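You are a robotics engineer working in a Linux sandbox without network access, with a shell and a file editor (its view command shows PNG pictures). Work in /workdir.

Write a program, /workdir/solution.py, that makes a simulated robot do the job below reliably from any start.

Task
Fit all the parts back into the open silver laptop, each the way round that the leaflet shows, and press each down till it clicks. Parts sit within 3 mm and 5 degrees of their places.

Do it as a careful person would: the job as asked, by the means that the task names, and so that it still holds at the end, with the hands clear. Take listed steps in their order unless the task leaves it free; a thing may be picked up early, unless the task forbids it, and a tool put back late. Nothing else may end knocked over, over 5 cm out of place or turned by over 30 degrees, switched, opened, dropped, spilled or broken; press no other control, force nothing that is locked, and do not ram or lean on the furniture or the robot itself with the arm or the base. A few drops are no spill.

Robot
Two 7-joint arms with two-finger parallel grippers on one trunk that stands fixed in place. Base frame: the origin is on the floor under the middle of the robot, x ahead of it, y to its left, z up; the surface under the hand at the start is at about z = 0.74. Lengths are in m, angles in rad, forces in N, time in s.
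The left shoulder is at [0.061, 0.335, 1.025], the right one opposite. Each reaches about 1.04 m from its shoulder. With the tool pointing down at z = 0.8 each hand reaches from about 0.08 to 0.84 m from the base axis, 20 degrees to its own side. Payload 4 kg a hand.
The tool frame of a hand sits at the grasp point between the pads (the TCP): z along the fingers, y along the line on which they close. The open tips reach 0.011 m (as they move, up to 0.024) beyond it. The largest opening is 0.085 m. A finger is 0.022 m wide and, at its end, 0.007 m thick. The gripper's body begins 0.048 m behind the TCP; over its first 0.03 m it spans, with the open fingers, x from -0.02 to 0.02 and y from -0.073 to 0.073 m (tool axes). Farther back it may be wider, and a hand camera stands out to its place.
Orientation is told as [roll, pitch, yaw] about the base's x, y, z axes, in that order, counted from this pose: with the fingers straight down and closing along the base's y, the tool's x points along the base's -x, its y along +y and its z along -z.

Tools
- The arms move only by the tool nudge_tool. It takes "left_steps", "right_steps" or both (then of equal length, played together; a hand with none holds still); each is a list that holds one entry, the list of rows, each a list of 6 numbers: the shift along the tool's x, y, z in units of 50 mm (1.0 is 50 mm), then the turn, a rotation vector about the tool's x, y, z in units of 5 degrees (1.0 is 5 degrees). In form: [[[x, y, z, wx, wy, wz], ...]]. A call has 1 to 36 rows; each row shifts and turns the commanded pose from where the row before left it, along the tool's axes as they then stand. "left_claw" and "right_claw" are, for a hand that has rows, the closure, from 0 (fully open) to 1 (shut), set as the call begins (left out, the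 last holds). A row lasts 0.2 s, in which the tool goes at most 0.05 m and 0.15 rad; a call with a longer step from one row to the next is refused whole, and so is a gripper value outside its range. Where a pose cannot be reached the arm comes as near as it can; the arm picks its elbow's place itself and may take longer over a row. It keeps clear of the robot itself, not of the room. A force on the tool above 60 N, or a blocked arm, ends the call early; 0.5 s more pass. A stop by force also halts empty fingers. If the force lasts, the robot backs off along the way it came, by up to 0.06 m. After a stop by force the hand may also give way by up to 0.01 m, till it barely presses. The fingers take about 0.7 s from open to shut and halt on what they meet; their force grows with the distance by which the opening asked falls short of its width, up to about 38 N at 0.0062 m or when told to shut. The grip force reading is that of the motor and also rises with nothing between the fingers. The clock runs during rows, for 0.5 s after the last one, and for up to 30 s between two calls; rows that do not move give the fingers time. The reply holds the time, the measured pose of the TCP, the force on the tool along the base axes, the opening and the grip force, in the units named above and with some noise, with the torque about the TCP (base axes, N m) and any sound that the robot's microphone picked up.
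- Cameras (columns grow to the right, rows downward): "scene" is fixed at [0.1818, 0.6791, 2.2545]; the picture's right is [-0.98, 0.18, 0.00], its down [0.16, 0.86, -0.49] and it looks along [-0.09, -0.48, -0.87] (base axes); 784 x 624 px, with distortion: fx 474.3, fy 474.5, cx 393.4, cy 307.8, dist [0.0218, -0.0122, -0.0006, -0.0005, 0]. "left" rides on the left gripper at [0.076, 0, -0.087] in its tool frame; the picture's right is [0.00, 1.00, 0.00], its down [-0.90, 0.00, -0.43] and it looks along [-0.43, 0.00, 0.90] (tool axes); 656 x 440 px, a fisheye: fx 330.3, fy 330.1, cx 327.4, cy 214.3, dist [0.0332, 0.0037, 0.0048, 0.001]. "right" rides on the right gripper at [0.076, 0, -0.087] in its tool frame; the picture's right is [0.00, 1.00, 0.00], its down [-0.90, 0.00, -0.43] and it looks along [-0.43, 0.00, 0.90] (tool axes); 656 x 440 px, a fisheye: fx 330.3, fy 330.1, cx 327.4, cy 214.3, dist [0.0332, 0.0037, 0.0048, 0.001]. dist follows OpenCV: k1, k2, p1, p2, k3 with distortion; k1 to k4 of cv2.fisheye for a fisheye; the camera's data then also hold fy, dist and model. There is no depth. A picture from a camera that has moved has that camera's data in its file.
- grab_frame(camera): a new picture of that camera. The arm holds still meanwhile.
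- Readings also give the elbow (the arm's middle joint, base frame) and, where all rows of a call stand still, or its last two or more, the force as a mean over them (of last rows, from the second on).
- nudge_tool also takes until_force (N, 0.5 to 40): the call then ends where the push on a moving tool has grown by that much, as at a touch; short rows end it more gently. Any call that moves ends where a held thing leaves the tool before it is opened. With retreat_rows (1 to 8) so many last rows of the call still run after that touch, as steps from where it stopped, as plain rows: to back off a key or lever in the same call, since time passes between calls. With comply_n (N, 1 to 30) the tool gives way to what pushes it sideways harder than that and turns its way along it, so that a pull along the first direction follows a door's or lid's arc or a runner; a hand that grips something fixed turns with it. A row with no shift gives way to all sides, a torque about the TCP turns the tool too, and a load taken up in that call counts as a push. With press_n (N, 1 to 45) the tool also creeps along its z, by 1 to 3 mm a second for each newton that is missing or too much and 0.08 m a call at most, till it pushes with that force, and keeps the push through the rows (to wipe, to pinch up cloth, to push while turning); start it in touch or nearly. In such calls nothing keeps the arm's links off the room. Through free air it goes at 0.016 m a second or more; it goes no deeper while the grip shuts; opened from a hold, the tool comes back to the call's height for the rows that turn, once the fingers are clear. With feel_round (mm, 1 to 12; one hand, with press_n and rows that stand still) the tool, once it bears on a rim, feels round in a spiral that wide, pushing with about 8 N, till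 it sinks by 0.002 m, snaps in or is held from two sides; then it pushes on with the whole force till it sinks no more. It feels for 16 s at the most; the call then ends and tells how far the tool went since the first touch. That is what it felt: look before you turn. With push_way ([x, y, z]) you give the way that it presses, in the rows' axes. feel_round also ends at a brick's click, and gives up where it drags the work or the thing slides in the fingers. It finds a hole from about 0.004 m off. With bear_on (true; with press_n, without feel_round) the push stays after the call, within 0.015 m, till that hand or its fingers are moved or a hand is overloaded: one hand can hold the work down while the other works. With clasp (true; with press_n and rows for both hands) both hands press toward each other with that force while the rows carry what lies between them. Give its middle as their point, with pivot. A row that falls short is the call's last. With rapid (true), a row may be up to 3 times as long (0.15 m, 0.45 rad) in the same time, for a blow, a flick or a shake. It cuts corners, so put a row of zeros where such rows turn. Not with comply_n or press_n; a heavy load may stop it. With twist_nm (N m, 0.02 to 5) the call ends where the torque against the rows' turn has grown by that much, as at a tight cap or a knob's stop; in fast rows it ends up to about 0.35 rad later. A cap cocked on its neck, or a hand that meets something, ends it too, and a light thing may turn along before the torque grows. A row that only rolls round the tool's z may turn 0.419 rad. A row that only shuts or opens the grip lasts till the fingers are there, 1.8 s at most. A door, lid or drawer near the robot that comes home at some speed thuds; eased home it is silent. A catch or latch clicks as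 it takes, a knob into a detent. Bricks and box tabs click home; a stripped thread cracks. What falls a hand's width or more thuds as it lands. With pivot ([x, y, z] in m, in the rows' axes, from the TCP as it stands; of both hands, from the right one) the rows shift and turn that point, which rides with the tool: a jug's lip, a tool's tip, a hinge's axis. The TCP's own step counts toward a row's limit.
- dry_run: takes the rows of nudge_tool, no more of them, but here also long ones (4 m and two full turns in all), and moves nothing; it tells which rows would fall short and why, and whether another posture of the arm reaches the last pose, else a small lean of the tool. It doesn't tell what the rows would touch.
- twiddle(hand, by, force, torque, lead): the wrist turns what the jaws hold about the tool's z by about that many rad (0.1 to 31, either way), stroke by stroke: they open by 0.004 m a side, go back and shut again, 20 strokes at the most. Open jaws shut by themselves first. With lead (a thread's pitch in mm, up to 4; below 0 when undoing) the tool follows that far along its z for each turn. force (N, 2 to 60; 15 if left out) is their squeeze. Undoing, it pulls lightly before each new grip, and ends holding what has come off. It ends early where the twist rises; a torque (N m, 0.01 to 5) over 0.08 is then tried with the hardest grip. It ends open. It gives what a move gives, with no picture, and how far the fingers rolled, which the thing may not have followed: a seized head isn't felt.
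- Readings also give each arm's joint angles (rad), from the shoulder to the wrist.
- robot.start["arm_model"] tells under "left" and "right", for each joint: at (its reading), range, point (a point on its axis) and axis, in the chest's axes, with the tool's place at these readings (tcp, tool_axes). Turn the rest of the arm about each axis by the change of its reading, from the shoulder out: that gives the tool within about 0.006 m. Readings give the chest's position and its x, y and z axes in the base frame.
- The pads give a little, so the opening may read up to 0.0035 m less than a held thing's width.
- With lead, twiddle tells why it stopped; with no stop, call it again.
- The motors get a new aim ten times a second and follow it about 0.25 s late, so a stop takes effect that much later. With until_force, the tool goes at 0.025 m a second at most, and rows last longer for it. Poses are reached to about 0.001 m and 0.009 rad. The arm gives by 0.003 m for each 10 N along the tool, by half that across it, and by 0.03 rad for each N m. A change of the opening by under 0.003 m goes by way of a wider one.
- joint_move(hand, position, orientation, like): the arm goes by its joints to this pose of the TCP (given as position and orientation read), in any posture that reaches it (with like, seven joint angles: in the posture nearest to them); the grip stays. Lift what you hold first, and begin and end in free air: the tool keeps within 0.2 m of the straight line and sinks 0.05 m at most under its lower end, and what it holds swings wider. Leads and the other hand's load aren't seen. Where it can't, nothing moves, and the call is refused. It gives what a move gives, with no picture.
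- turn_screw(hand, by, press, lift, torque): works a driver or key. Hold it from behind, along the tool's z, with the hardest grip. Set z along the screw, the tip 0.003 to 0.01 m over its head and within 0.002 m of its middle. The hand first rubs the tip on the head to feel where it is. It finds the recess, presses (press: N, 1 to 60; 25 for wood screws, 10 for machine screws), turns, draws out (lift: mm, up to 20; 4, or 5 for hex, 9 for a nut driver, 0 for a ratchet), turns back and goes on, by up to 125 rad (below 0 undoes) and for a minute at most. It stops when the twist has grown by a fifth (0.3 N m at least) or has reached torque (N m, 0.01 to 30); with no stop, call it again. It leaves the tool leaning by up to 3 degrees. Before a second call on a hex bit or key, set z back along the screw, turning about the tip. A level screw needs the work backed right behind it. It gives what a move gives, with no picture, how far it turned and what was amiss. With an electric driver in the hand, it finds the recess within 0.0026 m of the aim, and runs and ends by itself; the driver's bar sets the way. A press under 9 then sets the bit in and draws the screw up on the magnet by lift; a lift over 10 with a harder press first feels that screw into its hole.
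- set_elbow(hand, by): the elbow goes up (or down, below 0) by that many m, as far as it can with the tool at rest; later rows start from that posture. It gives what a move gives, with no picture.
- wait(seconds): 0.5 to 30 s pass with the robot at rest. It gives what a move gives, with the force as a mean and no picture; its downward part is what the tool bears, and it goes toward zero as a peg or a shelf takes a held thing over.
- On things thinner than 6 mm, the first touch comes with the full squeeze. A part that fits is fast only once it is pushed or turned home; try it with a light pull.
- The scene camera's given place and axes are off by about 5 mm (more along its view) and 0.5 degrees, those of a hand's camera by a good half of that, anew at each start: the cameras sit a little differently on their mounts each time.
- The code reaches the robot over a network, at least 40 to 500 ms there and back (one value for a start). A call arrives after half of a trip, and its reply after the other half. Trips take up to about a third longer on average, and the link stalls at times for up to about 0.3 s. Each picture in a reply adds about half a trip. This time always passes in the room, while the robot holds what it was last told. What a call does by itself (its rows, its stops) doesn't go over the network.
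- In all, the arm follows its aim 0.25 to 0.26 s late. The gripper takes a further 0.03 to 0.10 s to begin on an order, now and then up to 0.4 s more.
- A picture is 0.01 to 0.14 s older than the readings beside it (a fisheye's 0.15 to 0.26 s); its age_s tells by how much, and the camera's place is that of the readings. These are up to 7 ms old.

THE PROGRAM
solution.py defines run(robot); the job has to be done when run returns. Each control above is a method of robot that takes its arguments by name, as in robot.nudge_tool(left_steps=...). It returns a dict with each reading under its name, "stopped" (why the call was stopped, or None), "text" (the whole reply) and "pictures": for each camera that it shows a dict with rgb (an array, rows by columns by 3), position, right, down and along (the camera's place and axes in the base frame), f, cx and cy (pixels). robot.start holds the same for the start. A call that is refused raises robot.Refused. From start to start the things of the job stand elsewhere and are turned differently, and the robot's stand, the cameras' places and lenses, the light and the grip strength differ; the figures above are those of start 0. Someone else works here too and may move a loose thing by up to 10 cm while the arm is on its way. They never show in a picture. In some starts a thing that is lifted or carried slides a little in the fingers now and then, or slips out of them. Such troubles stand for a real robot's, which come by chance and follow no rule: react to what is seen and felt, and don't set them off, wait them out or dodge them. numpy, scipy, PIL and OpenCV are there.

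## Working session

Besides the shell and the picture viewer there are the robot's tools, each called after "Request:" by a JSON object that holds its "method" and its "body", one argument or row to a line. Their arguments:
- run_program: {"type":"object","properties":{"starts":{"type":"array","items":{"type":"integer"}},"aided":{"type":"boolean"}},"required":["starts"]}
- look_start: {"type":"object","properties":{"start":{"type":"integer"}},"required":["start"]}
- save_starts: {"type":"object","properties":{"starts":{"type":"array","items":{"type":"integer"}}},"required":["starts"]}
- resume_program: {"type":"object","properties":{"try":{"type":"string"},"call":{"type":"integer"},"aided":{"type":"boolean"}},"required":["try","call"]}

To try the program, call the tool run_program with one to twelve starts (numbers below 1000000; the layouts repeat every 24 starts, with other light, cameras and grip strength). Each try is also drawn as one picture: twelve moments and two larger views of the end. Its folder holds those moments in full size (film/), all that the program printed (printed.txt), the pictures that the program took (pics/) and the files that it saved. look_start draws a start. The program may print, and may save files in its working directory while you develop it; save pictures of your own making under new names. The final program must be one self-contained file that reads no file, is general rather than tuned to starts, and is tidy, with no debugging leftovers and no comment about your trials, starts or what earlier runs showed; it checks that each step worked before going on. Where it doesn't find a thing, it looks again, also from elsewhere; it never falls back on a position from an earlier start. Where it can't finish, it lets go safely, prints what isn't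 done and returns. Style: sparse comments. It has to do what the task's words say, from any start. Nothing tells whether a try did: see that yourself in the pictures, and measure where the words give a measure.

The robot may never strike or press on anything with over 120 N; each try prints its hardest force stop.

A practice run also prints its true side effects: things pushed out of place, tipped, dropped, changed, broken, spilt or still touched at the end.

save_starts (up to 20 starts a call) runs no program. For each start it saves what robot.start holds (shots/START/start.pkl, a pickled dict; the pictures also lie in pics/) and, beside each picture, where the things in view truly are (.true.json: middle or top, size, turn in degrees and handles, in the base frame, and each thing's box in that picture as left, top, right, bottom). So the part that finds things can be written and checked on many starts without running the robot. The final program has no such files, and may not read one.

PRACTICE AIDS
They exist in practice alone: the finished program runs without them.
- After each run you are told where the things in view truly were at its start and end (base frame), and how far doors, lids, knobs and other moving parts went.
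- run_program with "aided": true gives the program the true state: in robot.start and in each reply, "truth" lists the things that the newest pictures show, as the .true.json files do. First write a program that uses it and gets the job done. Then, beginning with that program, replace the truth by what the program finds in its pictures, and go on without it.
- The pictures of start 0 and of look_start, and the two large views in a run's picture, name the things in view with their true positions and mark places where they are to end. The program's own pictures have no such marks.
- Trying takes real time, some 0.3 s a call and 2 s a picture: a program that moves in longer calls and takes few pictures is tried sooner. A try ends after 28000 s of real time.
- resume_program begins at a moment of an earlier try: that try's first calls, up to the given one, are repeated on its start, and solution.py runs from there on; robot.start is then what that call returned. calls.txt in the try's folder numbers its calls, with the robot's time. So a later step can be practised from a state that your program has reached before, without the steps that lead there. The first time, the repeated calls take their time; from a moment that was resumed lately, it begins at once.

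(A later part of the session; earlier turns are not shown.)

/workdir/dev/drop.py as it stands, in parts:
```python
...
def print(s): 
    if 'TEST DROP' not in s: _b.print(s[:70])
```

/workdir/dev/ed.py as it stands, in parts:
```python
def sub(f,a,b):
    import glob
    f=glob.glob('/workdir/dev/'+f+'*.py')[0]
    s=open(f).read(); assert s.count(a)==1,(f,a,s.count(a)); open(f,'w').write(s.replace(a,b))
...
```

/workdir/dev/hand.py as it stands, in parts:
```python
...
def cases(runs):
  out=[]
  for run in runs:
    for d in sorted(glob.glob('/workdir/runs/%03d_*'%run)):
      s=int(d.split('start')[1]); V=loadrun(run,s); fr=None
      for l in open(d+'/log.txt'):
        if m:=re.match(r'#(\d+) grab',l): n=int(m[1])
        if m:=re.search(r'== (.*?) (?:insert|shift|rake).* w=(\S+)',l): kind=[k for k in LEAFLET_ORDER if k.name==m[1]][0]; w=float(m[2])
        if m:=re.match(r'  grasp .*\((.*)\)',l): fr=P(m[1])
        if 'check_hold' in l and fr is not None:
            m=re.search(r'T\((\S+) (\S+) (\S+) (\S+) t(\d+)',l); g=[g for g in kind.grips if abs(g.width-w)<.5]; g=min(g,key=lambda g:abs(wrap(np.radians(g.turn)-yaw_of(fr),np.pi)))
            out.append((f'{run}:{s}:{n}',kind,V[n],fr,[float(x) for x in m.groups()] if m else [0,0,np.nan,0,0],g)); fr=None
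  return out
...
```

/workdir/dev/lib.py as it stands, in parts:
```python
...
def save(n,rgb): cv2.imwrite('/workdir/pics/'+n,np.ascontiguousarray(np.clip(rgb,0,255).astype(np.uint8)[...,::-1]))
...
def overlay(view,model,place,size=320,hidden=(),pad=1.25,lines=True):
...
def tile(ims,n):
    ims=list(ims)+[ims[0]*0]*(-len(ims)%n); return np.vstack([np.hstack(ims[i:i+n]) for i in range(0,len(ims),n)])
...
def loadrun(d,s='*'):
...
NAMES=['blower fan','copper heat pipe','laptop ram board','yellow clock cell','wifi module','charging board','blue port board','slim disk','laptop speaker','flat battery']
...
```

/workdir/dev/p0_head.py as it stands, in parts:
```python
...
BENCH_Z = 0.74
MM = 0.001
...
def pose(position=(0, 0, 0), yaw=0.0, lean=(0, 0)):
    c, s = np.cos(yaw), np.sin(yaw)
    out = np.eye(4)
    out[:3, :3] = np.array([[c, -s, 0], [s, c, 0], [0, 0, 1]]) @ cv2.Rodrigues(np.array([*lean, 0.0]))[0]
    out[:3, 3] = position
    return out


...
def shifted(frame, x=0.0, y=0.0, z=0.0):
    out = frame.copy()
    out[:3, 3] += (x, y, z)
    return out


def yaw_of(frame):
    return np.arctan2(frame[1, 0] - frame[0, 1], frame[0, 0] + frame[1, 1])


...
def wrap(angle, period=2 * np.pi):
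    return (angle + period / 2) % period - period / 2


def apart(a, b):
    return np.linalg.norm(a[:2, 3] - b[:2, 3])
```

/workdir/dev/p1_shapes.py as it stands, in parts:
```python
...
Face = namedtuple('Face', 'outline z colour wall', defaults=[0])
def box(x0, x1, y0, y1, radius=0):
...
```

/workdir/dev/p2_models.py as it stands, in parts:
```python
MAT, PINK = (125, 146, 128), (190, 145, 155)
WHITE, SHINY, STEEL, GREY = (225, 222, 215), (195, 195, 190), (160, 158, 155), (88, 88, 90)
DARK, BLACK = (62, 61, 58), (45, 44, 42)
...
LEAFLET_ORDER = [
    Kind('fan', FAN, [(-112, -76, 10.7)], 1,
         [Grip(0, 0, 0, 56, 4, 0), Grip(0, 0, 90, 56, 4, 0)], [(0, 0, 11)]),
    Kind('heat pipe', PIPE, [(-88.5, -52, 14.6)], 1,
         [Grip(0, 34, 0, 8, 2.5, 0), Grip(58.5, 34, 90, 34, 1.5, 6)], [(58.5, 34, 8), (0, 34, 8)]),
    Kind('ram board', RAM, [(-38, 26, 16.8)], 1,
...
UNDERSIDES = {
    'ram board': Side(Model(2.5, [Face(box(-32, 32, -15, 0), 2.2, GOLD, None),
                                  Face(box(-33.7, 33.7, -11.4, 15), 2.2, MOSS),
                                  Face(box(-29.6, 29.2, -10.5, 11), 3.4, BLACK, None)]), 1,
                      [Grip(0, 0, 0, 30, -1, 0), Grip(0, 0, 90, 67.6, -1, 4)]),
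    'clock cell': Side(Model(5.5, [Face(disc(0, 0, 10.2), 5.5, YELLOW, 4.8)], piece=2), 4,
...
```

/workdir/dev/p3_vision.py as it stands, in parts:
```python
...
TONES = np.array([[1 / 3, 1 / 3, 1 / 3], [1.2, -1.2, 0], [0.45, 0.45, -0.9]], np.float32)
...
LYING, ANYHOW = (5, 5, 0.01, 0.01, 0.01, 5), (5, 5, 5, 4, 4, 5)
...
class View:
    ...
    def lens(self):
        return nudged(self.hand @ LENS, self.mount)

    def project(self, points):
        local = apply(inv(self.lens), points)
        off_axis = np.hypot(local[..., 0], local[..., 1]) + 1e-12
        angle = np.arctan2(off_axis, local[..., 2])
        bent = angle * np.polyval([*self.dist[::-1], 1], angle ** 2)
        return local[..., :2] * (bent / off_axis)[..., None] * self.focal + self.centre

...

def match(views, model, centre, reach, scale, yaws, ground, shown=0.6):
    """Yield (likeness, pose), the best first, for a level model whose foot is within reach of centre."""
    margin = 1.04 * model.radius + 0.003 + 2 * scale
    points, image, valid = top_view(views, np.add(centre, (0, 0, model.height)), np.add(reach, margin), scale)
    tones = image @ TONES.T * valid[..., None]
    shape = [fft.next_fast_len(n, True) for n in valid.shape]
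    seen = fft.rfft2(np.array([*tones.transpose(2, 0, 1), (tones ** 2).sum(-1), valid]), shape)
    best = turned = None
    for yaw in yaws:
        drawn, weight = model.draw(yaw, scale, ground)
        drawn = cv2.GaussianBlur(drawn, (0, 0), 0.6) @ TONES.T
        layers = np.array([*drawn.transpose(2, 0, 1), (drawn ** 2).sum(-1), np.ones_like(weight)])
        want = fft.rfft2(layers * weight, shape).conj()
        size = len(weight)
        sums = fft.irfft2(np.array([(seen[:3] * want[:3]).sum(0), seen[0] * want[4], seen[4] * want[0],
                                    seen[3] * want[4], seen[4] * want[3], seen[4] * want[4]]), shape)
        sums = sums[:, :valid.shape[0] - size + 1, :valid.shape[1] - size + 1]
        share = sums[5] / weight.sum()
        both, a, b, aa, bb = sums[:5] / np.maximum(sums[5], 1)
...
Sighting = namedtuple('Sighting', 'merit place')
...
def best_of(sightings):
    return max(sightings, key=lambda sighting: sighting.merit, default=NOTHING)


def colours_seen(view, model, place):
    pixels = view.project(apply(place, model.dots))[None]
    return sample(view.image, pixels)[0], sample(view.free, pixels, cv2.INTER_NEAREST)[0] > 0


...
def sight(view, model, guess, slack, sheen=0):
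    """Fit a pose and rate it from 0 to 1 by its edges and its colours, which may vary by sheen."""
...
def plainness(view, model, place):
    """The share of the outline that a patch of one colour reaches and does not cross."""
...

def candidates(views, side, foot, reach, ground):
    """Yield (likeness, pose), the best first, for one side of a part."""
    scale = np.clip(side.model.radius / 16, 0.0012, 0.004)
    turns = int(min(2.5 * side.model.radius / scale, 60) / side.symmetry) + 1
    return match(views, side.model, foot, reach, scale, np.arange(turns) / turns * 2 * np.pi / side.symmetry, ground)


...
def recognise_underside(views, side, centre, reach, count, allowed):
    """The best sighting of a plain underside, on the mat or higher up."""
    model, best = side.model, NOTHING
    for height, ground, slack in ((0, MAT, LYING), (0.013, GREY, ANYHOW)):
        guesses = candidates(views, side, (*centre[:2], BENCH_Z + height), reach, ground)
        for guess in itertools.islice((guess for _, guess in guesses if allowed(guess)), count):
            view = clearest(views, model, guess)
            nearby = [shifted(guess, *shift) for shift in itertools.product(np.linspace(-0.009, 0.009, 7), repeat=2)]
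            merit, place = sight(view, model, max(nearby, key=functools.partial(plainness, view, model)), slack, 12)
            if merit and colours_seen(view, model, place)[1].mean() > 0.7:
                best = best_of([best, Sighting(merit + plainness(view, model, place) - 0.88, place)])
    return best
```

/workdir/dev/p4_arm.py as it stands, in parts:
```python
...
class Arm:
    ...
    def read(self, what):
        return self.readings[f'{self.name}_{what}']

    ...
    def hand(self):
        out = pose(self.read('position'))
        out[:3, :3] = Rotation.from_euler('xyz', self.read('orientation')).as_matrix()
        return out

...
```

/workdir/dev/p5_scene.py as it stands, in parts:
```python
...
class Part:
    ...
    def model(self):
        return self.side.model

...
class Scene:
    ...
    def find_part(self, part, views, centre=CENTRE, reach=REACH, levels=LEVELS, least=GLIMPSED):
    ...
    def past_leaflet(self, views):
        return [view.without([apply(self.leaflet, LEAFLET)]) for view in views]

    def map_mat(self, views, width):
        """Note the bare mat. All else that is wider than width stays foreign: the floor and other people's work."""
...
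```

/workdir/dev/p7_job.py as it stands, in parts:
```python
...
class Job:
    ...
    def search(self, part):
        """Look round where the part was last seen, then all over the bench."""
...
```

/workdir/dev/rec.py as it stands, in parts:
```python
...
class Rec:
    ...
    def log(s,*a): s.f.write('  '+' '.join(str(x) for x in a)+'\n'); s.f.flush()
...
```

View /workdir/pics/a.png

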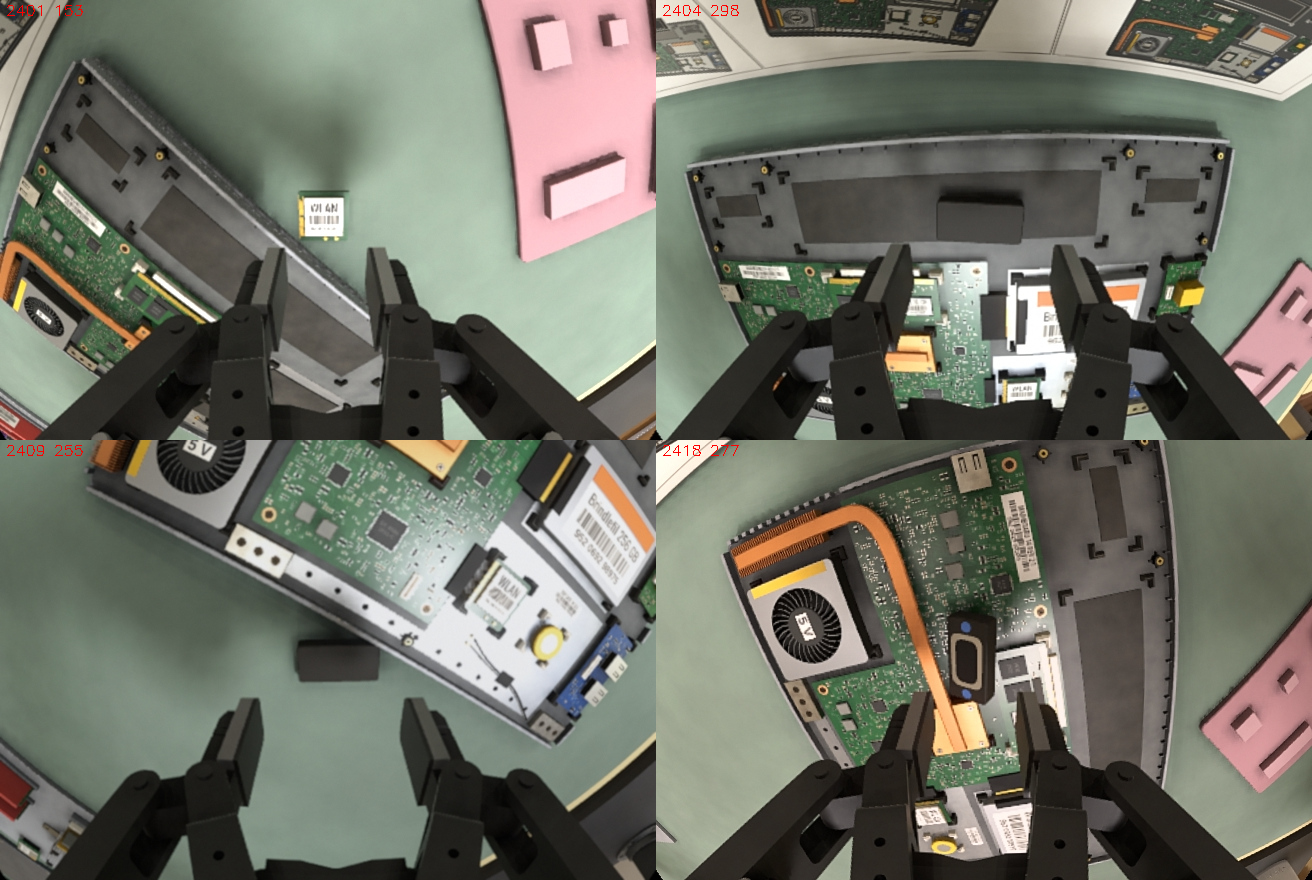

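```bash
cd /workdir && cat dev/lib.py dev/t15.py dev/ed.py dev/ov.py; sed -n 1,60p dev/over2.py
```

```text
import glob,os,pickle,json
exec(''.join(open(f).read() for f in sorted(glob.glob('/workdir/dev/p[0-9]_*.py'))))
np.set_printoptions(precision=2,suppress=True,linewidth=160)
def save(n,rgb): cv2.imwrite('/workdir/pics/'+n,np.ascontiguousarray(np.clip(rgb,0,255).astype(np.uint8)[...,::-1]))
def campose(pic):
    T=np.eye(4); T[:3,:3]=Rotation.from_matrix(np.array([pic['right'],pic['down'],pic['along']]).T).as_matrix(); T[:3,3]=pic['position']; return T@inv(LENS)
def oldview(s,mount):
    p,R=s['pose']; A=np.eye(4); A[:3,:3]=R; A[:3,3]=p; H=(A@TOOL+campose(s['pic']))/2
    H[:3,:3]=Rotation.from_matrix(H[:3,:3]).as_matrix()
    return View(s['pic'],H,s['opening'],mount)
def show(T): return np.r_[T[:3,3]*1e3,np.degrees(lean_of(T)),np.degrees(yaw_of(T))]
def overlay(view,model,place,size=320,hidden=(),pad=1.25,lines=True):
    r=max(model.high-model.low)/2*pad; xs=np.linspace(-r,r,size)
    G=np.stack([*np.meshgrid(xs,-xs),np.full((size,size),model.height)],-1)
    im=np.ascontiguousarray((255*(np.clip(sample(view.image,view.project(apply(place,G)),cv2.INTER_CUBIC),0,255)/255)**0.8).astype(np.uint8))
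    if not lines: return im
    C=apply(inv(place),view.lens[:3,3])
    P,px,n,w=find_edges(view,model,place,2.5)
    e=np.abs(((view.project(apply(place,P))-px)*n).sum(1))
    Q=C+(P-C)*((model.height-C[2])/(P[:,2]-C[2]))[:,None]
    for q,ee,ww in zip(Q,e,w):
        cv2.circle(im,(int(round((q[0]+r)/2/r*(size-1)*16)),int(round((r-q[1])/2/r*(size-1)*16))),16,(0,255,255) if ww>0 and ee<1.2 else (255,0,0),-1,cv2.LINE_AA,4)
    return im
def tile(ims,n):
    ims=list(ims)+[ims[0]*0]*(-len(ims)%n); return np.vstack([np.hstack(ims[i:i+n]) for i in range(0,len(ims),n)])
def truth(s):
    th={}
    for c in ['scene','left','right']:
        for t in json.load(open(f'/workdir/shots/{s%24}/pics/000_{c}.true.json'))['things']:
            th[(t['name'],tuple(t['centre']))]=t
    return list(th.values())
def loadrun(d,s='*'):
    d=glob.glob(f'/workdir/runs/{d:03d}_start{s}')[0]
    L=[]
    with open(d+'/views.pkl','rb') as f:
        while True:
            try: L.append(pickle.load(f))
            except EOFError: break
    last={e['arm']:e for e in L}; V={}
    for e in L:
        pic=dict(**e.get('pic',dict(f=330.3,fy=330.1,cx=327.4,cy=214.3,dist=[0.0332,0.0037,0.0048,0.001])),rgb=cv2.imread(f'{d}/v{e["n"]:03d}.jpg')[...,::-1])
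        v=View(pic,e['hand'],e['opening'],last[e['arm']]['mount']); v.image*=last[e['arm']]['balance']; v.n=e['n']; v.arm=e['arm']; v.truth=e['truth']; V[e['n']]=v
    return V
NAMES=['blower fan','copper heat pipe','laptop ram board','yellow clock cell','wifi module','charging board','blue port board','slim disk','laptop speaker','flat battery']
def startviews(s):
    st=pickle.load(open(f'/workdir/shots/{s}/start.pkl','rb')); V=[]
    for c in('left','right'):
        p=st['pictures'][c]; v=View(p,campose(p),st[c+'_opening'],np.zeros(6))
        _,im,ok=top_view([v],(0.55,0,BENCH_Z),(0.3,0.48),0.005); px=im[ok>0]
        g=px[:,1]/(px[:,0]+px[:,2]+1); 
        v.raw=np.median(px[g>np.median(g)],0)
        v.image*=(np.array(MAT)/v.raw).astype(np.float32); V.append(v)
    return V
def tpose(t): return pose((*t['centre'][:2],t['foot_top_z'][0]),np.radians(t['yaw']))
# close and search views of every run: which side wins?
exec(open('/workdir/dev/lib.py').read())
import re,sys
from multiprocessing import Pool
cv2.setNumThreads(1)
N=dict(zip([k.name for k in LEAFLET_ORDER],NAMES)); M={}
def spy(n):
    f=globals()[n]
    def g(*a): M[n]=f(*a); return M[n]
    globals()[n]=g
spy('recognise'); spy('recognise_underside')
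def job(d):
    run,s=int(os.path.basename(d)[:3]),int(d.split('start')[1]); V=loadrun(run,s); out=[]; cnt=Counter()
    st=pickle.load(open(sorted(glob.glob(d+'/state*.pkl'))[0],'rb')); sc=Scene(); sc.laptop=st['laptop']; sc.leaflet=st['leaflet']
    sc.map_mat(sc.past_leaflet([v for k,v in V.items() if v.hand[2,3]>.9 and (k<30 or k>9000)]),.19)
    for l in open(d+'/log.txt'):
        if m:=re.match(r'#(\d+) grab',l): n=int(m[1])
        if m:=re.search(r'fit_laptop \S+ \((.*?)\)',l): x=[float(q) for q in m[1].split()]; sc.laptop=pose(np.array(x[:3])*MM,np.radians(x[-1]))
        if (m:=re.search(r'recognise (.*?) r=(0.02|0.28) (\S+) \((.*?)\)(?: T\((\S+) (\S+) (\S+) \S+ t(\d+))?',l)) and m[1] in UNDERSIDES:
            under=int(m[8] or 0)>140
            if float(m[3])<.62 and not under or cnt[m[1],under]>7: continue
            cnt[m[1],under]+=1
            p=[p for p in sc.parts if p.kind.name==m[1]][0]; p.handled=True; p.place=p.last_seen=None; p.side=p.kind
            c=np.array([float(q) for q in (m.groups()[4:7] if under else m[4].split()[:3])])*MM
            if c[2]==.74: sc.bare|=np.linalg.norm(sc.cells-c,axis=-1)<.03
            sc.find_part(p,[V[n]],c,(float(m[2]),)*2); a,b=M['recognise'].merit,M['recognise_underside'].merit; p.place=None
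            out.append((m[1],under,round(float(b-a if under else a-b),2),round(float(b if under else a),2),f'{run}:{s}:{n}'))
    return out
with Pool(2) as p: R=sum(p.map(job,[d for r in sys.argv[1:] for d in sorted(glob.glob('/workdir/runs/%03d_*'%int(r)))]),[])
for k in UNDERSIDES:
    for u in(False,True):
        if L:=sorted(r[2:] for r in R if r[:2]==(k,u)): print(k,'under' if u else 'up',len(L),*L[:4])
def sub(f,a,b):
    import glob
    f=glob.glob('/workdir/dev/'+f+'*.py')[0]
    s=open(f).read(); assert s.count(a)==1,(f,a,s.count(a)); open(f,'w').write(s.replace(a,b))
def cut(f,a,b,new):
    import glob
    f=glob.glob('/workdir/dev/'+f+'*.py')[0]
    s=open(f).read(); assert s.count(a)==1,(f,a,s.count(a)); i=s.index(a); j=s.index(b,i+1) if b else len(s); open(f,'w').write(s[:i]+new+s[j:])
exec(open('/workdir/dev/lib.py').read())
import sys,re
# ov.py run:start:call ... overlays of the fit logged after that call
ims=[]; C={}
for a in sys.argv[1:]:
    run,s,n=map(int,a.split(':'))
    if (run,s) not in C: C.clear(); C[run,s]=loadrun(run,s)
    v=C[run,s][n]; txt=open(f'/workdir/runs/{run:03d}_start{s}/log.txt').read(); i=txt.index(f'#{n} grab')
    name=re.findall(r'== (.*?) (?:insert|shift|rake)',txt[:i])[-1]; kind=[k for k in LEAFLET_ORDER if k.name==name][0]
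    l=[l for l in txt[i:].split('\n') if l.startswith('  ')][0]; print(a,l[:150])
    x=[float(q) for q in re.findall(r' \((.*?)\)',l)[-1].split()]; T=pose(np.array(x[:3])*MM,np.radians(x[-1]),np.radians(x[3:5]) if len(x)>4 else (0,0))
    ims.append(overlay(v,kind.model,T,260))
save('a.png',tile(ims,min(5,len(ims))))
# test: turn each small part upside down on purpose before it is fitted
_install=Job.install; _fm=Planner.fitting_moves
def _inst(self,part):
    self.part=part
    if part.kind.name in UNDERSIDES and not part.handled and part is not self.scene.parts[9]:
        Planner.fitting_moves=Planner.righting_moves
        for attempt in range(3):
            try:
                self.advance(part)
                if part.place is None: break
            except Mishap as e:
                _log('setup',e); self.let_go()
        Planner.fitting_moves=_fm; part.failures.clear(); _log('SETUP DONE',part.kind.name)
    _install(self,part)
Job.install=_inst
```

```bash
cd /workdir && mkdir -p dev/bak2 && cp dev/p[0-9]_*.py dev/bak2/ && nproc && cat > dev/t16.py <<'EOF'
exec(open('/workdir/dev/lib.py').read())
side=UNDERSIDES['speaker']; m=side.model; ims=[]
for s,ns,T in ((2404,[264,267,298,306],pose((.7164,.0376,.751),np.radians(89))),(2409,[253,255,259,264],pose((.499,.096,.74),np.radians(45)))):
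    V=loadrun(24,s)
    for n in ns:
        v=V[n]; slack=LYING if s==2409 else ANYHOW
        f=sight(v,m,T,slack,12)
        out=[]
        for h,g in((0,MAT),(0.013,GREY)):
          for reach in (0.02,0.28):
            c=list(itertools.islice(candidates([v],side,(*T[:2,3],BENCH_Z+h),(reach,reach),g),40))
            k=np.argmin([apart(x[1],T) for x in c]); out.append(f'h{h} r{reach}: rank {k} sc {c[k][0]:.2f} d {apart(c[k][1],T)*1e3:.0f} yaw {np.degrees(wrap(yaw_of(c[k][1])-yaw_of(T),np.pi)):.0f}')
        print(s,n,'merit %.2f plain %.2f'%(f.merit,plainness(v,m,f.place) if f.merit else 0),'|',' | '.join(out))
        ims.append(overlay(v,m,f.place if f.merit else T,260,pad=2))
save('a.png',tile(ims,4))
EOF
python3 dev/t16.py
```

```text
2
2404 264 merit 0.93 plain 0.76 | h0 r0.02: rank 3 sc 0.22 d 9 yaw -12 | h0 r0.28: rank 16 sc 0.49 d 15 yaw 5 | h0.013 r0.02: rank 3 sc 0.33 d 10 yaw -3 | h0.013 r0.28: rank 0 sc 0.56 d 11 yaw 5
2404 267 merit 0.89 plain 0.97 | h0 r0.02: rank 3 sc 0.24 d 10 yaw -3 | h0 r0.28: rank 31 sc 0.44 d 19 yaw 82 | h0.013 r0.02: rank 3 sc 0.18 d 9 yaw -12 | h0.013 r0.28: rank 11 sc 0.48 d 12 yaw 5
2404 298 merit 0.84 plain 0.85 | h0 r0.02: rank 3 sc 0.25 d 8 yaw -3 | h0 r0.28: rank 4 sc 0.60 d 12 yaw 5 | h0.013 r0.02: rank 3 sc 0.21 d 11 yaw -63 | h0.013 r0.28: rank 0 sc 0.65 d 15 yaw 5
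2404 306 merit 0.91 plain 0.91 | h0 r0.02: rank 3 sc 0.27 d 9 yaw -3 | h0 r0.28: rank 2 sc 0.59 d 12 yaw 5 | h0.013 r0.02: rank 4 sc 0.21 d 11 yaw -63 | h0.013 r0.28: rank 0 sc 0.63 d 15 yaw 5
2409 253 merit 0.79 plain 0.94 | h0 r0.02: rank 0 sc 0.74 d 2 yaw -11 | h0 r0.28: rank 0 sc 0.74 d 2 yaw -11 | h0.013 r0.02: rank 0 sc 0.67 d 10 yaw -2 | h0.013 r0.28: rank 1 sc 0.67 d 10 yaw -2
2409 255 merit 0.81 plain 0.82 | h0 r0.02: rank 0 sc 0.65 d 9 yaw -36 | h0 r0.28: rank 0 sc 0.65 d 9 yaw -36 | h0.013 r0.02: rank 3 sc 0.09 d 9 yaw 58 | h0.013 r0.28: rank 0 sc 0.59 d 14 yaw -28
2409 259 merit 0.84 plain 0.97 | h0 r0.02: rank 0 sc 0.65 d 9 yaw -28 | h0 r0.28: rank 0 sc 0.65 d 9 yaw -28 | h0.013 r0.02: rank 0 sc 0.60 d 10 yaw -2 | h0.013 r0.28: rank 0 sc 0.60 d 10 yaw -2
2409 264 merit 0.86 plain 0.79 | h0 r0.02: rank 0 sc 0.63 d 9 yaw -2 | h0 r0.28: rank 0 sc 0.63 d 9 yaw -2 | h0.013 r0.02: rank 0 sc 0.61 d 10 yaw 6 | h0.013 r0.28: rank 0 sc 0.61 d 10 yaw 6
```

View /workdir/pics/a.png

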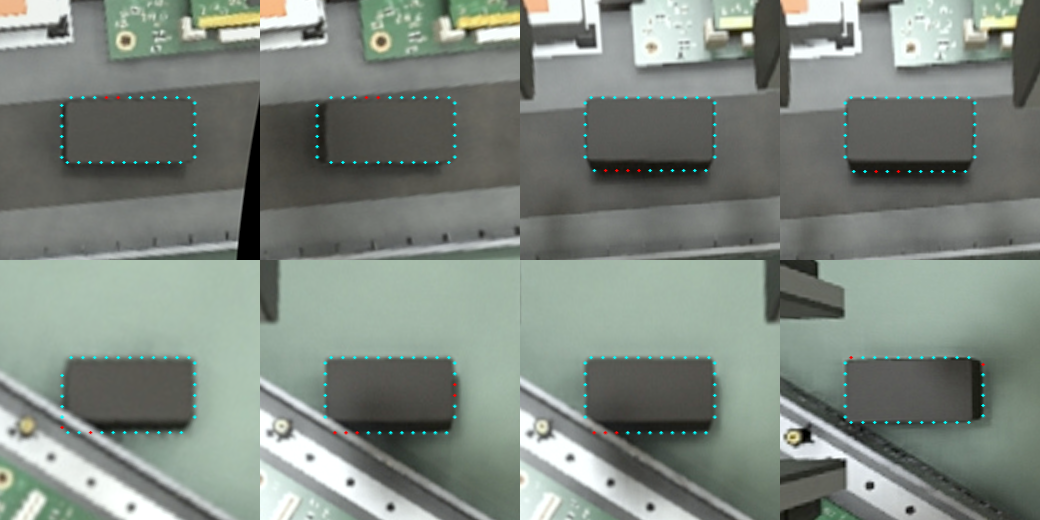

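```bash
cd /workdir && ls -d runs/019* runs/02[0-4]* | tr '\n' ' '; time python3 dev/t15.py 19 20 21 24 2>&1 | tail -20
```

```text
    return list(map(*args))
  File "/workdir/dev/t15.py", line 14, in job
    st=pickle.load(open(sorted(glob.glob(d+'/state*.pkl'))[0],'rb')); sc=Scene(); sc.laptop=st['laptop']; sc.leaflet=st['leaflet']
                        ~~~~~~~~~~~~~~~~~~~~~~~~~~~~~~~~~~^^^
IndexError: list index out of range
"""

The above exception was the direct cause of the following exception:

Traceback (most recent call last):
  File "/workdir/dev/t15.py", line 29, in <module>
    with Pool(2) as p: R=sum(p.map(job,[d for r in sys.argv[1:] for d in sorted(glob.glob('/workdir/runs/%03d_*'%int(r)))]),[])
                             ~~~~~^^^^^^^^^^^^^^^^^^^^^^^^^^^^^^^^^^^^^^^^^^^^^^^^^^^^^^^^^^^^^^^^^^^^^^^^^^^^^^^^^^^^^^^^^
IndexError: list index out of range
real	1m30.970s
user	2m44.543s
sys	0m5.987s
```

```bash
cd /workdir && cat > dev/t15.py <<'EOF'
# close and search views of every run: which side wins?   t15.py u|a runs...
exec(open('/workdir/dev/lib.py').read())
import re,sys,time
from multiprocessing import Pool
cv2.setNumThreads(1)
N=dict(zip([k.name for k in LEAFLET_ORDER],NAMES)); M={}
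def spy(n):
    f=globals()[n]
    def g(*a): M[n]=f(*a); return M[n]
    globals()[n]=g
spy('recognise'); spy('recognise_underside')
def job(d):
    run,s=int(os.path.basename(d)[:3]),int(d.split('start')[1]); out=[]; cnt=Counter()
    if not glob.glob(d+'/state*.pkl'): return []
    V=loadrun(run,s)
    st=pickle.load(open(sorted(glob.glob(d+'/state*.pkl'))[0],'rb')); sc=Scene(); sc.laptop=st['laptop']; sc.leaflet=st['leaflet']
    sc.map_mat(sc.past_leaflet([v for k,v in V.items() if v.hand[2,3]>.9 and (k<30 or k>9000)]),.19)
    for l in open(d+'/log.txt'):
        if m:=re.match(r'#(\d+) grab',l): n=int(m[1])
        if m:=re.search(r'fit_laptop \S+ \((.*?)\)',l): x=[float(q) for q in m[1].split()]; sc.laptop=pose(np.array(x[:3])*MM,np.radians(x[-1]))
        if (m:=re.search(r'recognise (.*?) r=(0.02|0.28) (\S+) (?:\((.*?)\)|False)',l)) and m[1] in UNDERSIDES:
            Ts=re.findall(r'T\((\S+) (\S+) (\S+) \S+ t(\d+)',l); U=[t for t in Ts if int(t[3])>140]
            under=bool(U)
            if (float(m[3])<.62 or sys.argv[1]=='u') and not under or cnt[m[1],under]>7: continue
            c=np.array([float(q) for q in (U[0][:3] if under else m[4].split()[:3])])*MM
            px=V[n].project(c)
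            if not(20<px[0]<636 and 20<px[1]<380) or np.linalg.norm(V[n].lens[:3,3]-c)>.4: continue
            cnt[m[1],under]+=1
            p=[p for p in sc.parts if p.kind.name==m[1]][0]; p.handled=True; p.place=p.last_seen=None; p.side=p.kind
            if c[2]==.74: sc.bare|=np.linalg.norm(sc.cells-c,axis=-1)<.03
            sc.find_part(p,[V[n]],c,(float(m[2]),)*2); a,b=M['recognise'].merit,M['recognise_underside'].merit; p.place=None
            if under and b and apart(M['recognise_underside'].place,pose(c))>.008: b=-b
            out.append((m[1],under,round(float(b-a if under else a-b),2),round(float(b),2),f'{run}:{s}:{n}'))
    return out
with Pool(2) as p: R=sum(p.map(job,[d for r in sys.argv[2:] for d in sorted(glob.glob('/workdir/runs/%03d_*'%int(r)))],1),[])
for k in UNDERSIDES:
    for u in(False,True):
        if L:=sorted(r[2:] for r in R if r[:2]==(k,u)): print(k,'under' if u else 'up',len(L),'good',sum(x[0]>0 and (x[1]>.65 or not u) for x in L),*L[:4], '' if u else ('max',max(L,key=lambda x:x[1])))
EOF
time python3 dev/t15.py u 19 20 21 22 24 2>&1 | tail -20
cd dev && python3 - <<'EOF'
from ed import *
sub('p3','''def match(views, model, centre, reach, scale, yaws, ground, shown=0.6):''','''def tones_of(image):
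    return image @ TONES.T


def slopes_of(image):
    """Where edges are and which way they run; faint ones count almost fully."""
    slope = cv2.Sobel(image, -1, 1, 0) + 1j * cv2.Sobel(image, -1, 0, 1)
    strength, way = (np.abs(slope) ** 2).sum(-1), (slope ** 2).sum(-1)
    return 100 * np.dstack([strength, way.real, way.imag]) / (strength[..., None] + 30 ** 2)


def match(views, model, centre, reach, scale, yaws, ground, shown=0.6, traits=tones_of):''')
sub('p3','tones = image @ TONES.T * valid[..., None]','tones = traits(image) * valid[..., None]')
sub('p3','drawn = cv2.GaussianBlur(drawn, (0, 0), 0.6) @ TONES.T','drawn = traits(cv2.GaussianBlur(drawn, (0, 0), 0.6))')
sub('p3','def candidates(views, side, foot, reach, ground):','def candidates(views, side, foot, reach, ground, traits=tones_of):')
sub('p3','''    return match(views, side.model, foot, reach, scale, np.arange(turns) / turns * 2 * np.pi / side.symmetry, ground)''','''    yaws = np.arange(turns) / turns * 2 * np.pi / side.symmetry
    return match(views, side.model, foot, reach, scale, yaws, ground, traits=traits)''')
EOF
cd ..; sed -i 's/(reach,reach),g),40/(reach,reach),g,slopes_of),40/' dev/t16.py; python3 dev/t16.py
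```

```text
ram board under 19 good 11 (-0.09, 0.35, '21:5:86') (0.02, 0.58, '21:9:113') (0.06, 0.56, '21:9:94') (0.12, 0.54, '21:9:91') 
clock cell under 4 good 4 (0.28, 0.89, '21:23:230') (0.29, 0.89, '21:23:232') (0.36, 1.06, '21:9:325') (0.38, 1.08, '21:9:323') 
wifi module under 5 good 5 (0.43, 0.99, '21:5:217') (0.68, 1.1, '21:9:381') (0.75, 0.75, '21:9:394') (0.89, 0.89, '21:5:219') 
charging board under 8 good 7 (0.21, 0.63, '21:9:448') (0.26, 0.69, '21:23:351') (0.54, 1.08, '21:5:269') (0.64, 1.06, '21:23:338') 
port board under 8 good 8 (0.49, 0.9, '21:23:474') (0.56, 0.8, '21:23:477') (0.59, 0.99, '21:23:416') (0.6, 0.94, '21:23:445') 
speaker under 20 good 10 (-0.67, -0.3, '24:2404:300') (-0.54, -0.27, '24:2404:308') (0.0, 0.0, '24:2404:306') (0.0, 0.0, '24:2409:255') 
2404 264 merit 0.93 plain 0.76 | h0 r0.02: rank 0 sc 0.69 d 2 yaw 5 | h0 r0.28: rank 0 sc 0.69 d 2 yaw 5 | h0.013 r0.02: rank 0 sc 0.71 d 2 yaw 5 | h0.013 r0.28: rank 0 sc 0.71 d 2 yaw 5
2404 267 merit 0.89 plain 0.97 | h0 r0.02: rank 0 sc 0.64 d 6 yaw -3 | h0 r0.28: rank 0 sc 0.64 d 6 yaw -3 | h0.013 r0.02: rank 0 sc 0.67 d 2 yaw -3 | h0.013 r0.28: rank 0 sc 0.67 d 2 yaw -3
2404 298 merit 0.84 plain 0.85 | h0 r0.02: rank 0 sc 0.71 d 5 yaw -3 | h0 r0.28: rank 0 sc 0.71 d 5 yaw -3 | h0.013 r0.02: rank 0 sc 0.66 d 0 yaw -3 | h0.013 r0.28: rank 0 sc 0.66 d 0 yaw -3
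2404 306 merit 0.91 plain 0.91 | h0 r0.02: rank 0 sc 0.71 d 6 yaw -3 | h0 r0.28: rank 0 sc 0.71 d 6 yaw -3 | h0.013 r0.02: rank 0 sc 0.69 d 0 yaw -3 | h0.013 r0.28: rank 0 sc 0.69 d 0 yaw -3
2409 253 merit 0.79 plain 0.94 | h0 r0.02: rank 0 sc 0.78 d 0 yaw -2 | h0 r0.28: rank 0 sc 0.78 d 0 yaw -2 | h0.013 r0.02: rank 0 sc 0.70 d 8 yaw -2 | h0.013 r0.28: rank 0 sc 0.70 d 8 yaw -2
2409 255 merit 0.81 plain 0.82 | h0 r0.02: rank 0 sc 0.68 d 0 yaw -2 | h0 r0.28: rank 0 sc 0.68 d 0 yaw -2 | h0.013 r0.02: rank 0 sc 0.57 d 8 yaw -2 | h0.013 r0.28: rank 0 sc 0.57 d 8 yaw -2
2409 259 merit 0.84 plain 0.97 | h0 r0.02: rank 0 sc 0.71 d 0 yaw -2 | h0 r0.28: rank 0 sc 0.71 d 0 yaw -2 | h0.013 r0.02: rank 0 sc 0.60 d 8 yaw -2 | h0.013 r0.28: rank 0 sc 0.60 d 8 yaw -2
2409 264 merit 0.86 plain 0.79 | h0 r0.02: rank 0 sc 0.66 d 2 yaw -2 | h0 r0.28: rank 0 sc 0.66 d 2 yaw -2 | h0.013 r0.02: rank 0 sc 0.60 d 9 yaw -2 | h0.013 r0.28: rank 0 sc 0.60 d 9 yaw -2
real	1m2.117s
user	1m29.192s
sys	0m6.714s
```

```bash
cd /workdir/dev && python3 - <<'EOF'
from ed import *
sub('p3','''        guesses = candidates(views, side, (*centre[:2], BENCH_Z + height), reach, ground)
        for guess in''','''        guesses = candidates(views, side, (*centre[:2], BENCH_Z + height), reach, ground, slopes_of)
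        for guess in''')
sub('p3','''            nearby = [shifted(guess, *shift) for shift in itertools.product(np.linspace(-0.009, 0.009, 7), repeat=2)]
            merit, place = sight(view, model, max(nearby, key=functools.partial(plainness, view, model)), slack, 12)
''','''            merit, place = sight(view, model, guess, slack, 12)
''')
EOF
cd ..; time python3 dev/t15.py a 18 21 24 2>&1 | tail -20
```

```text
ram board up 75 good 74 (-0.02, 0.62, '21:20:151') (0.13, 0.67, '21:9:269') (0.19, 0.52, '21:23:137') (0.24, 0.7, '21:23:56') ('max', (0.24, 0.71, '21:9:246'))
ram board under 19 good 10 (-1.01, -0.58, '21:9:91') (-0.09, 0.35, '21:5:86') (0.02, 0.58, '21:9:113') (0.1, 0.46, '21:9:106') 
clock cell up 40 good 40 (0.15, 0.8, '21:5:162') (0.23, 0.62, '24:2418:93') (0.23, 0.68, '18:2418:91') (0.35, 0.58, '24:2414:110') ('max', (0.15, 0.8, '21:5:162'))
clock cell under 12 good 12 (0.15, 0.88, '18:2409:189') (0.24, 0.93, '18:2409:154') (0.28, 0.89, '21:23:230') (0.29, 0.85, '18:2409:159') 
wifi module up 49 good 49 (0.07, 0.55, '18:2418:129') (0.22, 0.43, '24:2401:139') (0.33, 0.33, '18:2418:168') (0.35, 0.26, '18:2401:254') ('max', (0.07, 0.55, '18:2418:129'))
wifi module under 21 good 19 (-0.83, -0.32, '18:2421:257') (-0.17, 0.33, '18:2421:286') (0.28, 0.87, '18:2414:190') (0.3, 0.91, '18:2421:289') 
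charging board up 21 good 21 (0.31, 0.5, '18:2401:288') (0.42, 0.31, '21:9:421') (0.49, 0.39, '21:5:298') (0.5, 0.21, '18:2401:277') ('max', (0.31, 0.5, '18:2401:288'))
charging board under 8 good 7 (0.21, 0.63, '21:9:448') (0.26, 0.69, '21:23:351') (0.54, 1.08, '21:5:269') (0.64, 1.06, '21:23:338') 
port board up 33 good 33 (0.01, 0.66, '18:2418:241') (0.31, 0.49, '24:2407:164') (0.33, 0.38, '24:2407:183') (0.39, 0.46, '24:2418:160') ('max', (0.01, 0.66, '18:2418:241'))
port board under 8 good 8 (0.51, 0.92, '21:23:474') (0.56, 0.8, '21:23:477') (0.58, 0.92, '21:23:445') (0.59, 0.99, '21:23:416') 
speaker up 33 good 33 (0.11, 0.6, '18:2401:390') (0.27, 0.57, '24:2407:279') (0.32, 0.6, '24:2418:257') (0.33, 0.3, '24:2418:274') ('max', (0.11, 0.6, '18:2401:390'))
speaker under 28 good 24 (0.16, 1.08, '24:2409:266') (0.27, 0.64, '24:2404:300') (0.3, 0.54, '24:2418:227') (0.3, 0.63, '18:2418:363') 
real	3m6.806s
user	5m30.645s
sys	0m17.335s
```

```bash
cd /workdir && cat > dev/t17.py <<'EOF'
exec(open('/workdir/dev/lib.py').read())
import sys,re
ims=[]; C={}
for a in sys.argv[1:]:
    run,s,n=map(int,a.split(':'))
    if (run,s) not in C: C.clear(); C[run,s]=loadrun(run,s)
    v=C[run,s][n]; txt=open(f'/workdir/runs/{run:03d}_start{s}/log.txt').read(); i=txt.index(f'#{n} grab')
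    l=[l for l in txt[i:].split('\n') if l.startswith('  recognise')][0]
    name=re.search(r'recognise (.*?) r=',l)[1]
    t=[t for t in re.findall(r'T\((\S+) (\S+) (\S+) (\S+) t(\d+)',l) if int(t[4])>140][0]
    side=UNDERSIDES[name]; m=side.model; c=np.array([float(x) for x in t[:3]])*MM
    g=next(candidates([v],side,c,(.004,.004),MAT,slopes_of))
    f=sight(v,m,g[1],ANYHOW,12); print(a,name,t,'cand %.2f merit %.2f plain %.2f'%(g[0],f.merit,plainness(v,m,f.place) if f.merit else 0),colours_seen(v,m,g[1])[1].mean())
    ims.append(overlay(v,m,f.place if f.merit else g[1],260,pad=1.8))
save('a.png',tile(ims,min(4,len(ims))))
EOF
python3 dev/t17.py 21:9:91 21:9:94 21:9:106 21:9:113 21:5:86 18:2421:257 18:2421:286 24:2418:227
```

```text
21:9:91 ram board ('665', '-37', '753', '-107', '171') cand 0.55 merit 0.92 plain 0.50 1.0
21:9:94 ram board ('665', '-37', '753', '-107', '171') cand 0.50 merit 0.92 plain 0.67 1.0
21:9:106 ram board ('665', '-37', '753', '-107', '171') cand 0.54 merit 0.88 plain 0.46 1.0
21:9:113 ram board ('665', '-37', '753', '-107', '171') cand 0.56 merit 0.83 plain 0.62 1.0
21:5:86 ram board ('385', '-135', '740', '-140', '180') cand 0.66 merit 0.86 plain 0.38 1.0
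18:2421:257 wifi module ('565', '-128', '749', '63', '174') cand 0.63 merit 0.86 plain 1.00 1.0
18:2421:286 wifi module ('565', '-128', '749', '63', '174') cand 0.64 merit 0.80 plain 1.00 1.0
24:2418:227 speaker ('433', '-48', '751', '173', '174') cand 0.68 merit 0.80 plain 0.79 1.0
```

View /workdir/pics/a.png

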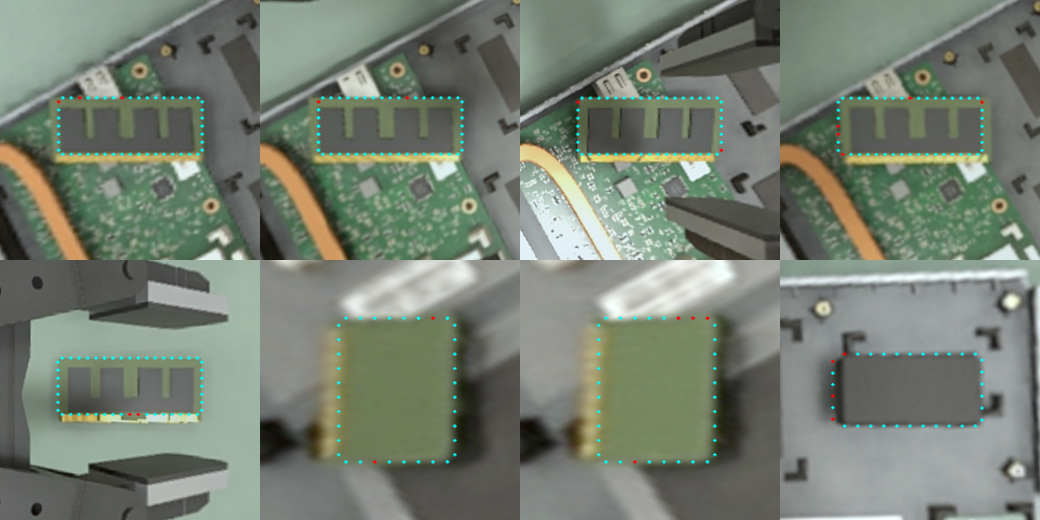

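```bash
cd /workdir/dev && python3 - <<'EOF'
from ed import *
sub('p2','''                                  Face(box(-29.6, 29.2, -10.5, 11), 3.4, BLACK, None)]), 1,''','''                                  *[Face(box(x - 5.6, x + 5.6, -5, 10.7), 3.2, DARK) for x in (-24, -9, 9, 24)],
                                  Face(box(-29.6, 29.6, -10.5, -3.3), 3.2, DARK, None)]), 1,''')
sub('p3','''                best = best_of([best, Sighting(merit + plainness(view, model, place) - 0.88, place)])''','''                doubt = 0.88 - plainness(view, model, place) if len(model.faces) < 3 else 0.05
                best = best_of([best, Sighting(merit - doubt, place)])''')
sub('p3','The best sighting of a plain underside,','The best sighting of an underside,')
EOF
cd ..; python3 dev/t17.py 21:9:91 21:9:94 21:9:106 21:9:113 21:5:86; python3 dev/t15.py a 21 2>&1 | grep ram
# all close looks at tilted parts
grep -h -B2 "recognise .* r=0.02" runs/01[4-8]*/log.txt runs/02[0-4]*/log.txt >/dev/null
python3 - <<'EOF'
import glob,re,os
from collections import defaultdict
D=defaultdict(list)
for d in sorted(glob.glob('/workdir/runs/0*')):
    if not os.path.exists(d+'/log.txt'): continue
    for l in open(d+'/log.txt'):
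        if m:=re.match(r'#(\d+) grab',l): n=int(m[1])
        if m:=re.search(r'recognise (.*?) r=(0.02|0.28) (\S+)',l):
            for t in re.findall(r'T\((\S+) (\S+) (\S+) (\S+) t(\d+)',l):
                if 6<int(t[4])<165: D[os.path.basename(d),m[1],t].append(f'{n}{"c" if m[2]=="0.02" else ""}:{m[3]}')
for k,v in D.items(): print(*k[:2],' '.join(k[2]),'|',*v[:6])
EOF
```

```text
21:9:91 ram board ('665', '-37', '753', '-107', '171') cand 0.67 merit 0.96 plain 0.60 1.0
21:9:94 ram board ('665', '-37', '753', '-107', '171') cand 0.63 merit 0.96 plain 0.59 1.0
21:9:106 ram board ('665', '-37', '753', '-107', '171') cand 0.64 merit 0.95 plain 0.42 1.0
21:9:113 ram board ('665', '-37', '753', '-107', '171') cand 0.68 merit 0.96 plain 0.61 1.0
21:5:86 ram board ('385', '-135', '740', '-140', '180') cand 0.78 merit 0.87 plain 0.76 1.0
ram board up 30 good 30 (0.03, 0.57, '21:20:151') (0.09, 0.62, '21:23:137') (0.11, 0.63, '21:20:138') (0.12, 0.68, '21:20:126') ('max', (0.28, 0.72, '21:5:107'))
ram board under 19 good 19 (0.26, 0.83, '21:20:80') (0.34, 0.92, '21:20:93') (0.35, 0.91, '21:9:113') (0.38, 0.82, '21:5:86') 
014_start15 wifi module 578 -23 755 -85 8 | 99c:0.84
014_start17 clock cell 489 0 749 59 25 | 96:0.84 99c:0.81
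018_start2401 fan 584 150 740 147 22 | 47:0.96 49c:0.93
018_start2401 ram board 537 -165 739 -136 11 | 97:0.63 100c:0.80
018_start2401 ram board 539 -166 739 -136 11 | 114c:0.92
018_start2401 ram board 552 -49 750 93 7 | 140:0.92 143c:0.91
018_start2401 wifi module 537 -23 751 -156 22 | 229:0.60 232c:0.76 235c:0.74
018_start2401 wifi module 535 -28 751 -154 20 | 251:0.70 254c:0.62 256:0.87 258c:0.74
018_start2401 speaker 494 59 753 -5 14 | 390:0.72 393c:0.85
018_start2407 ram board 480 -134 749 12 14 | 107:0.88 109c:0.93
018_start2407 port board 637 -136 740 6 17 | 215:0.50 218:0.53 230c:0.80
018_start2407 port board 638 -137 740 5 17 | 243c:0.85
018_start2409 heat pipe 634 186 740 -110 7 | 49:0.99 51c:0.99
018_start2418 wifi module 518 -154 746 -44 25 | 129:0.62 131c:0.60 133:0.61 136c:0.76
018_start2418 port board 487 -121 740 108 13 | 241:0.69 244c:0.66
018_start2421 fan 592 155 740 -76 25 | 37:0.39 40:0.47 52c:0.68
018_start2421 fan 592 155 740 -74 25 | 61c:0.49
018_start2421 heat pipe 593 170 740 -90 9 | 88:0.83 90c:0.82 92c:0.99 94c:0.99
018_start2421 ram board 593 -173 752 -100 14 | 123:0.78 125c:0.83
018_start2421 ram board 590 -173 752 -98 13 | 142c:0.78
021_start23 ram board 471 77 756 27 7 | 137:0.66 140c:0.62
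021_start23 ram board 471 78 756 27 7 | 153c:0.84
021_start23 ram board 474 81 756 27 10 | 165:0.86 167c:0.90
024_start2401 fan 530 174 740 117 15 | 36:0.93 38c:0.96
024_start2401 fan 609 165 740 148 17 | 54:0.95 56c:0.93
024_start2404 fan 504 116 740 -81 20 | 39:0.91 42c:0.89
024_start2404 heat pipe 611 283 740 -75 8 | 89c:0.36 91:0.56 96:0.77 99c:0.99
024_start2404 heat pipe 608 238 740 -82 8 | 116:1.00 118c:0.71
024_start2404 heat pipe 608 237 740 -82 8 | 134:0.94 136c:0.99
024_start2407 port board 640 -137 740 24 19 | 145:0.54 148:0.50 160c:0.69 162c:0.53 164:0.77 166c:0.77
024_start2407 speaker 581 104 750 -174 19 | 279:0.85 282c:0.84
024_start2409 heat pipe 632 188 740 -114 7 | 50:0.99 52c:0.85
024_start2409 wifi module 513 -156 751 -117 12 | 112:0.73 114c:0.82
024_start2409 wifi module 516 -152 751 -114 10 | 127c:0.81
024_start2409 port board 447 -248 746 -129 9 | 172:0.85 174c:0.81
024_start2409 speaker 447 -7 757 -177 10 | 219:0.90 222c:0.90
024_start2418 port board 458 45 752 161 8 | 179:0.90 181c:0.80
024_start2418 speaker 637 14 753 -19 29 | 271:0.44 274:0.63 277c:0.61 287c:0.41 289:0.44 292:0.68
```

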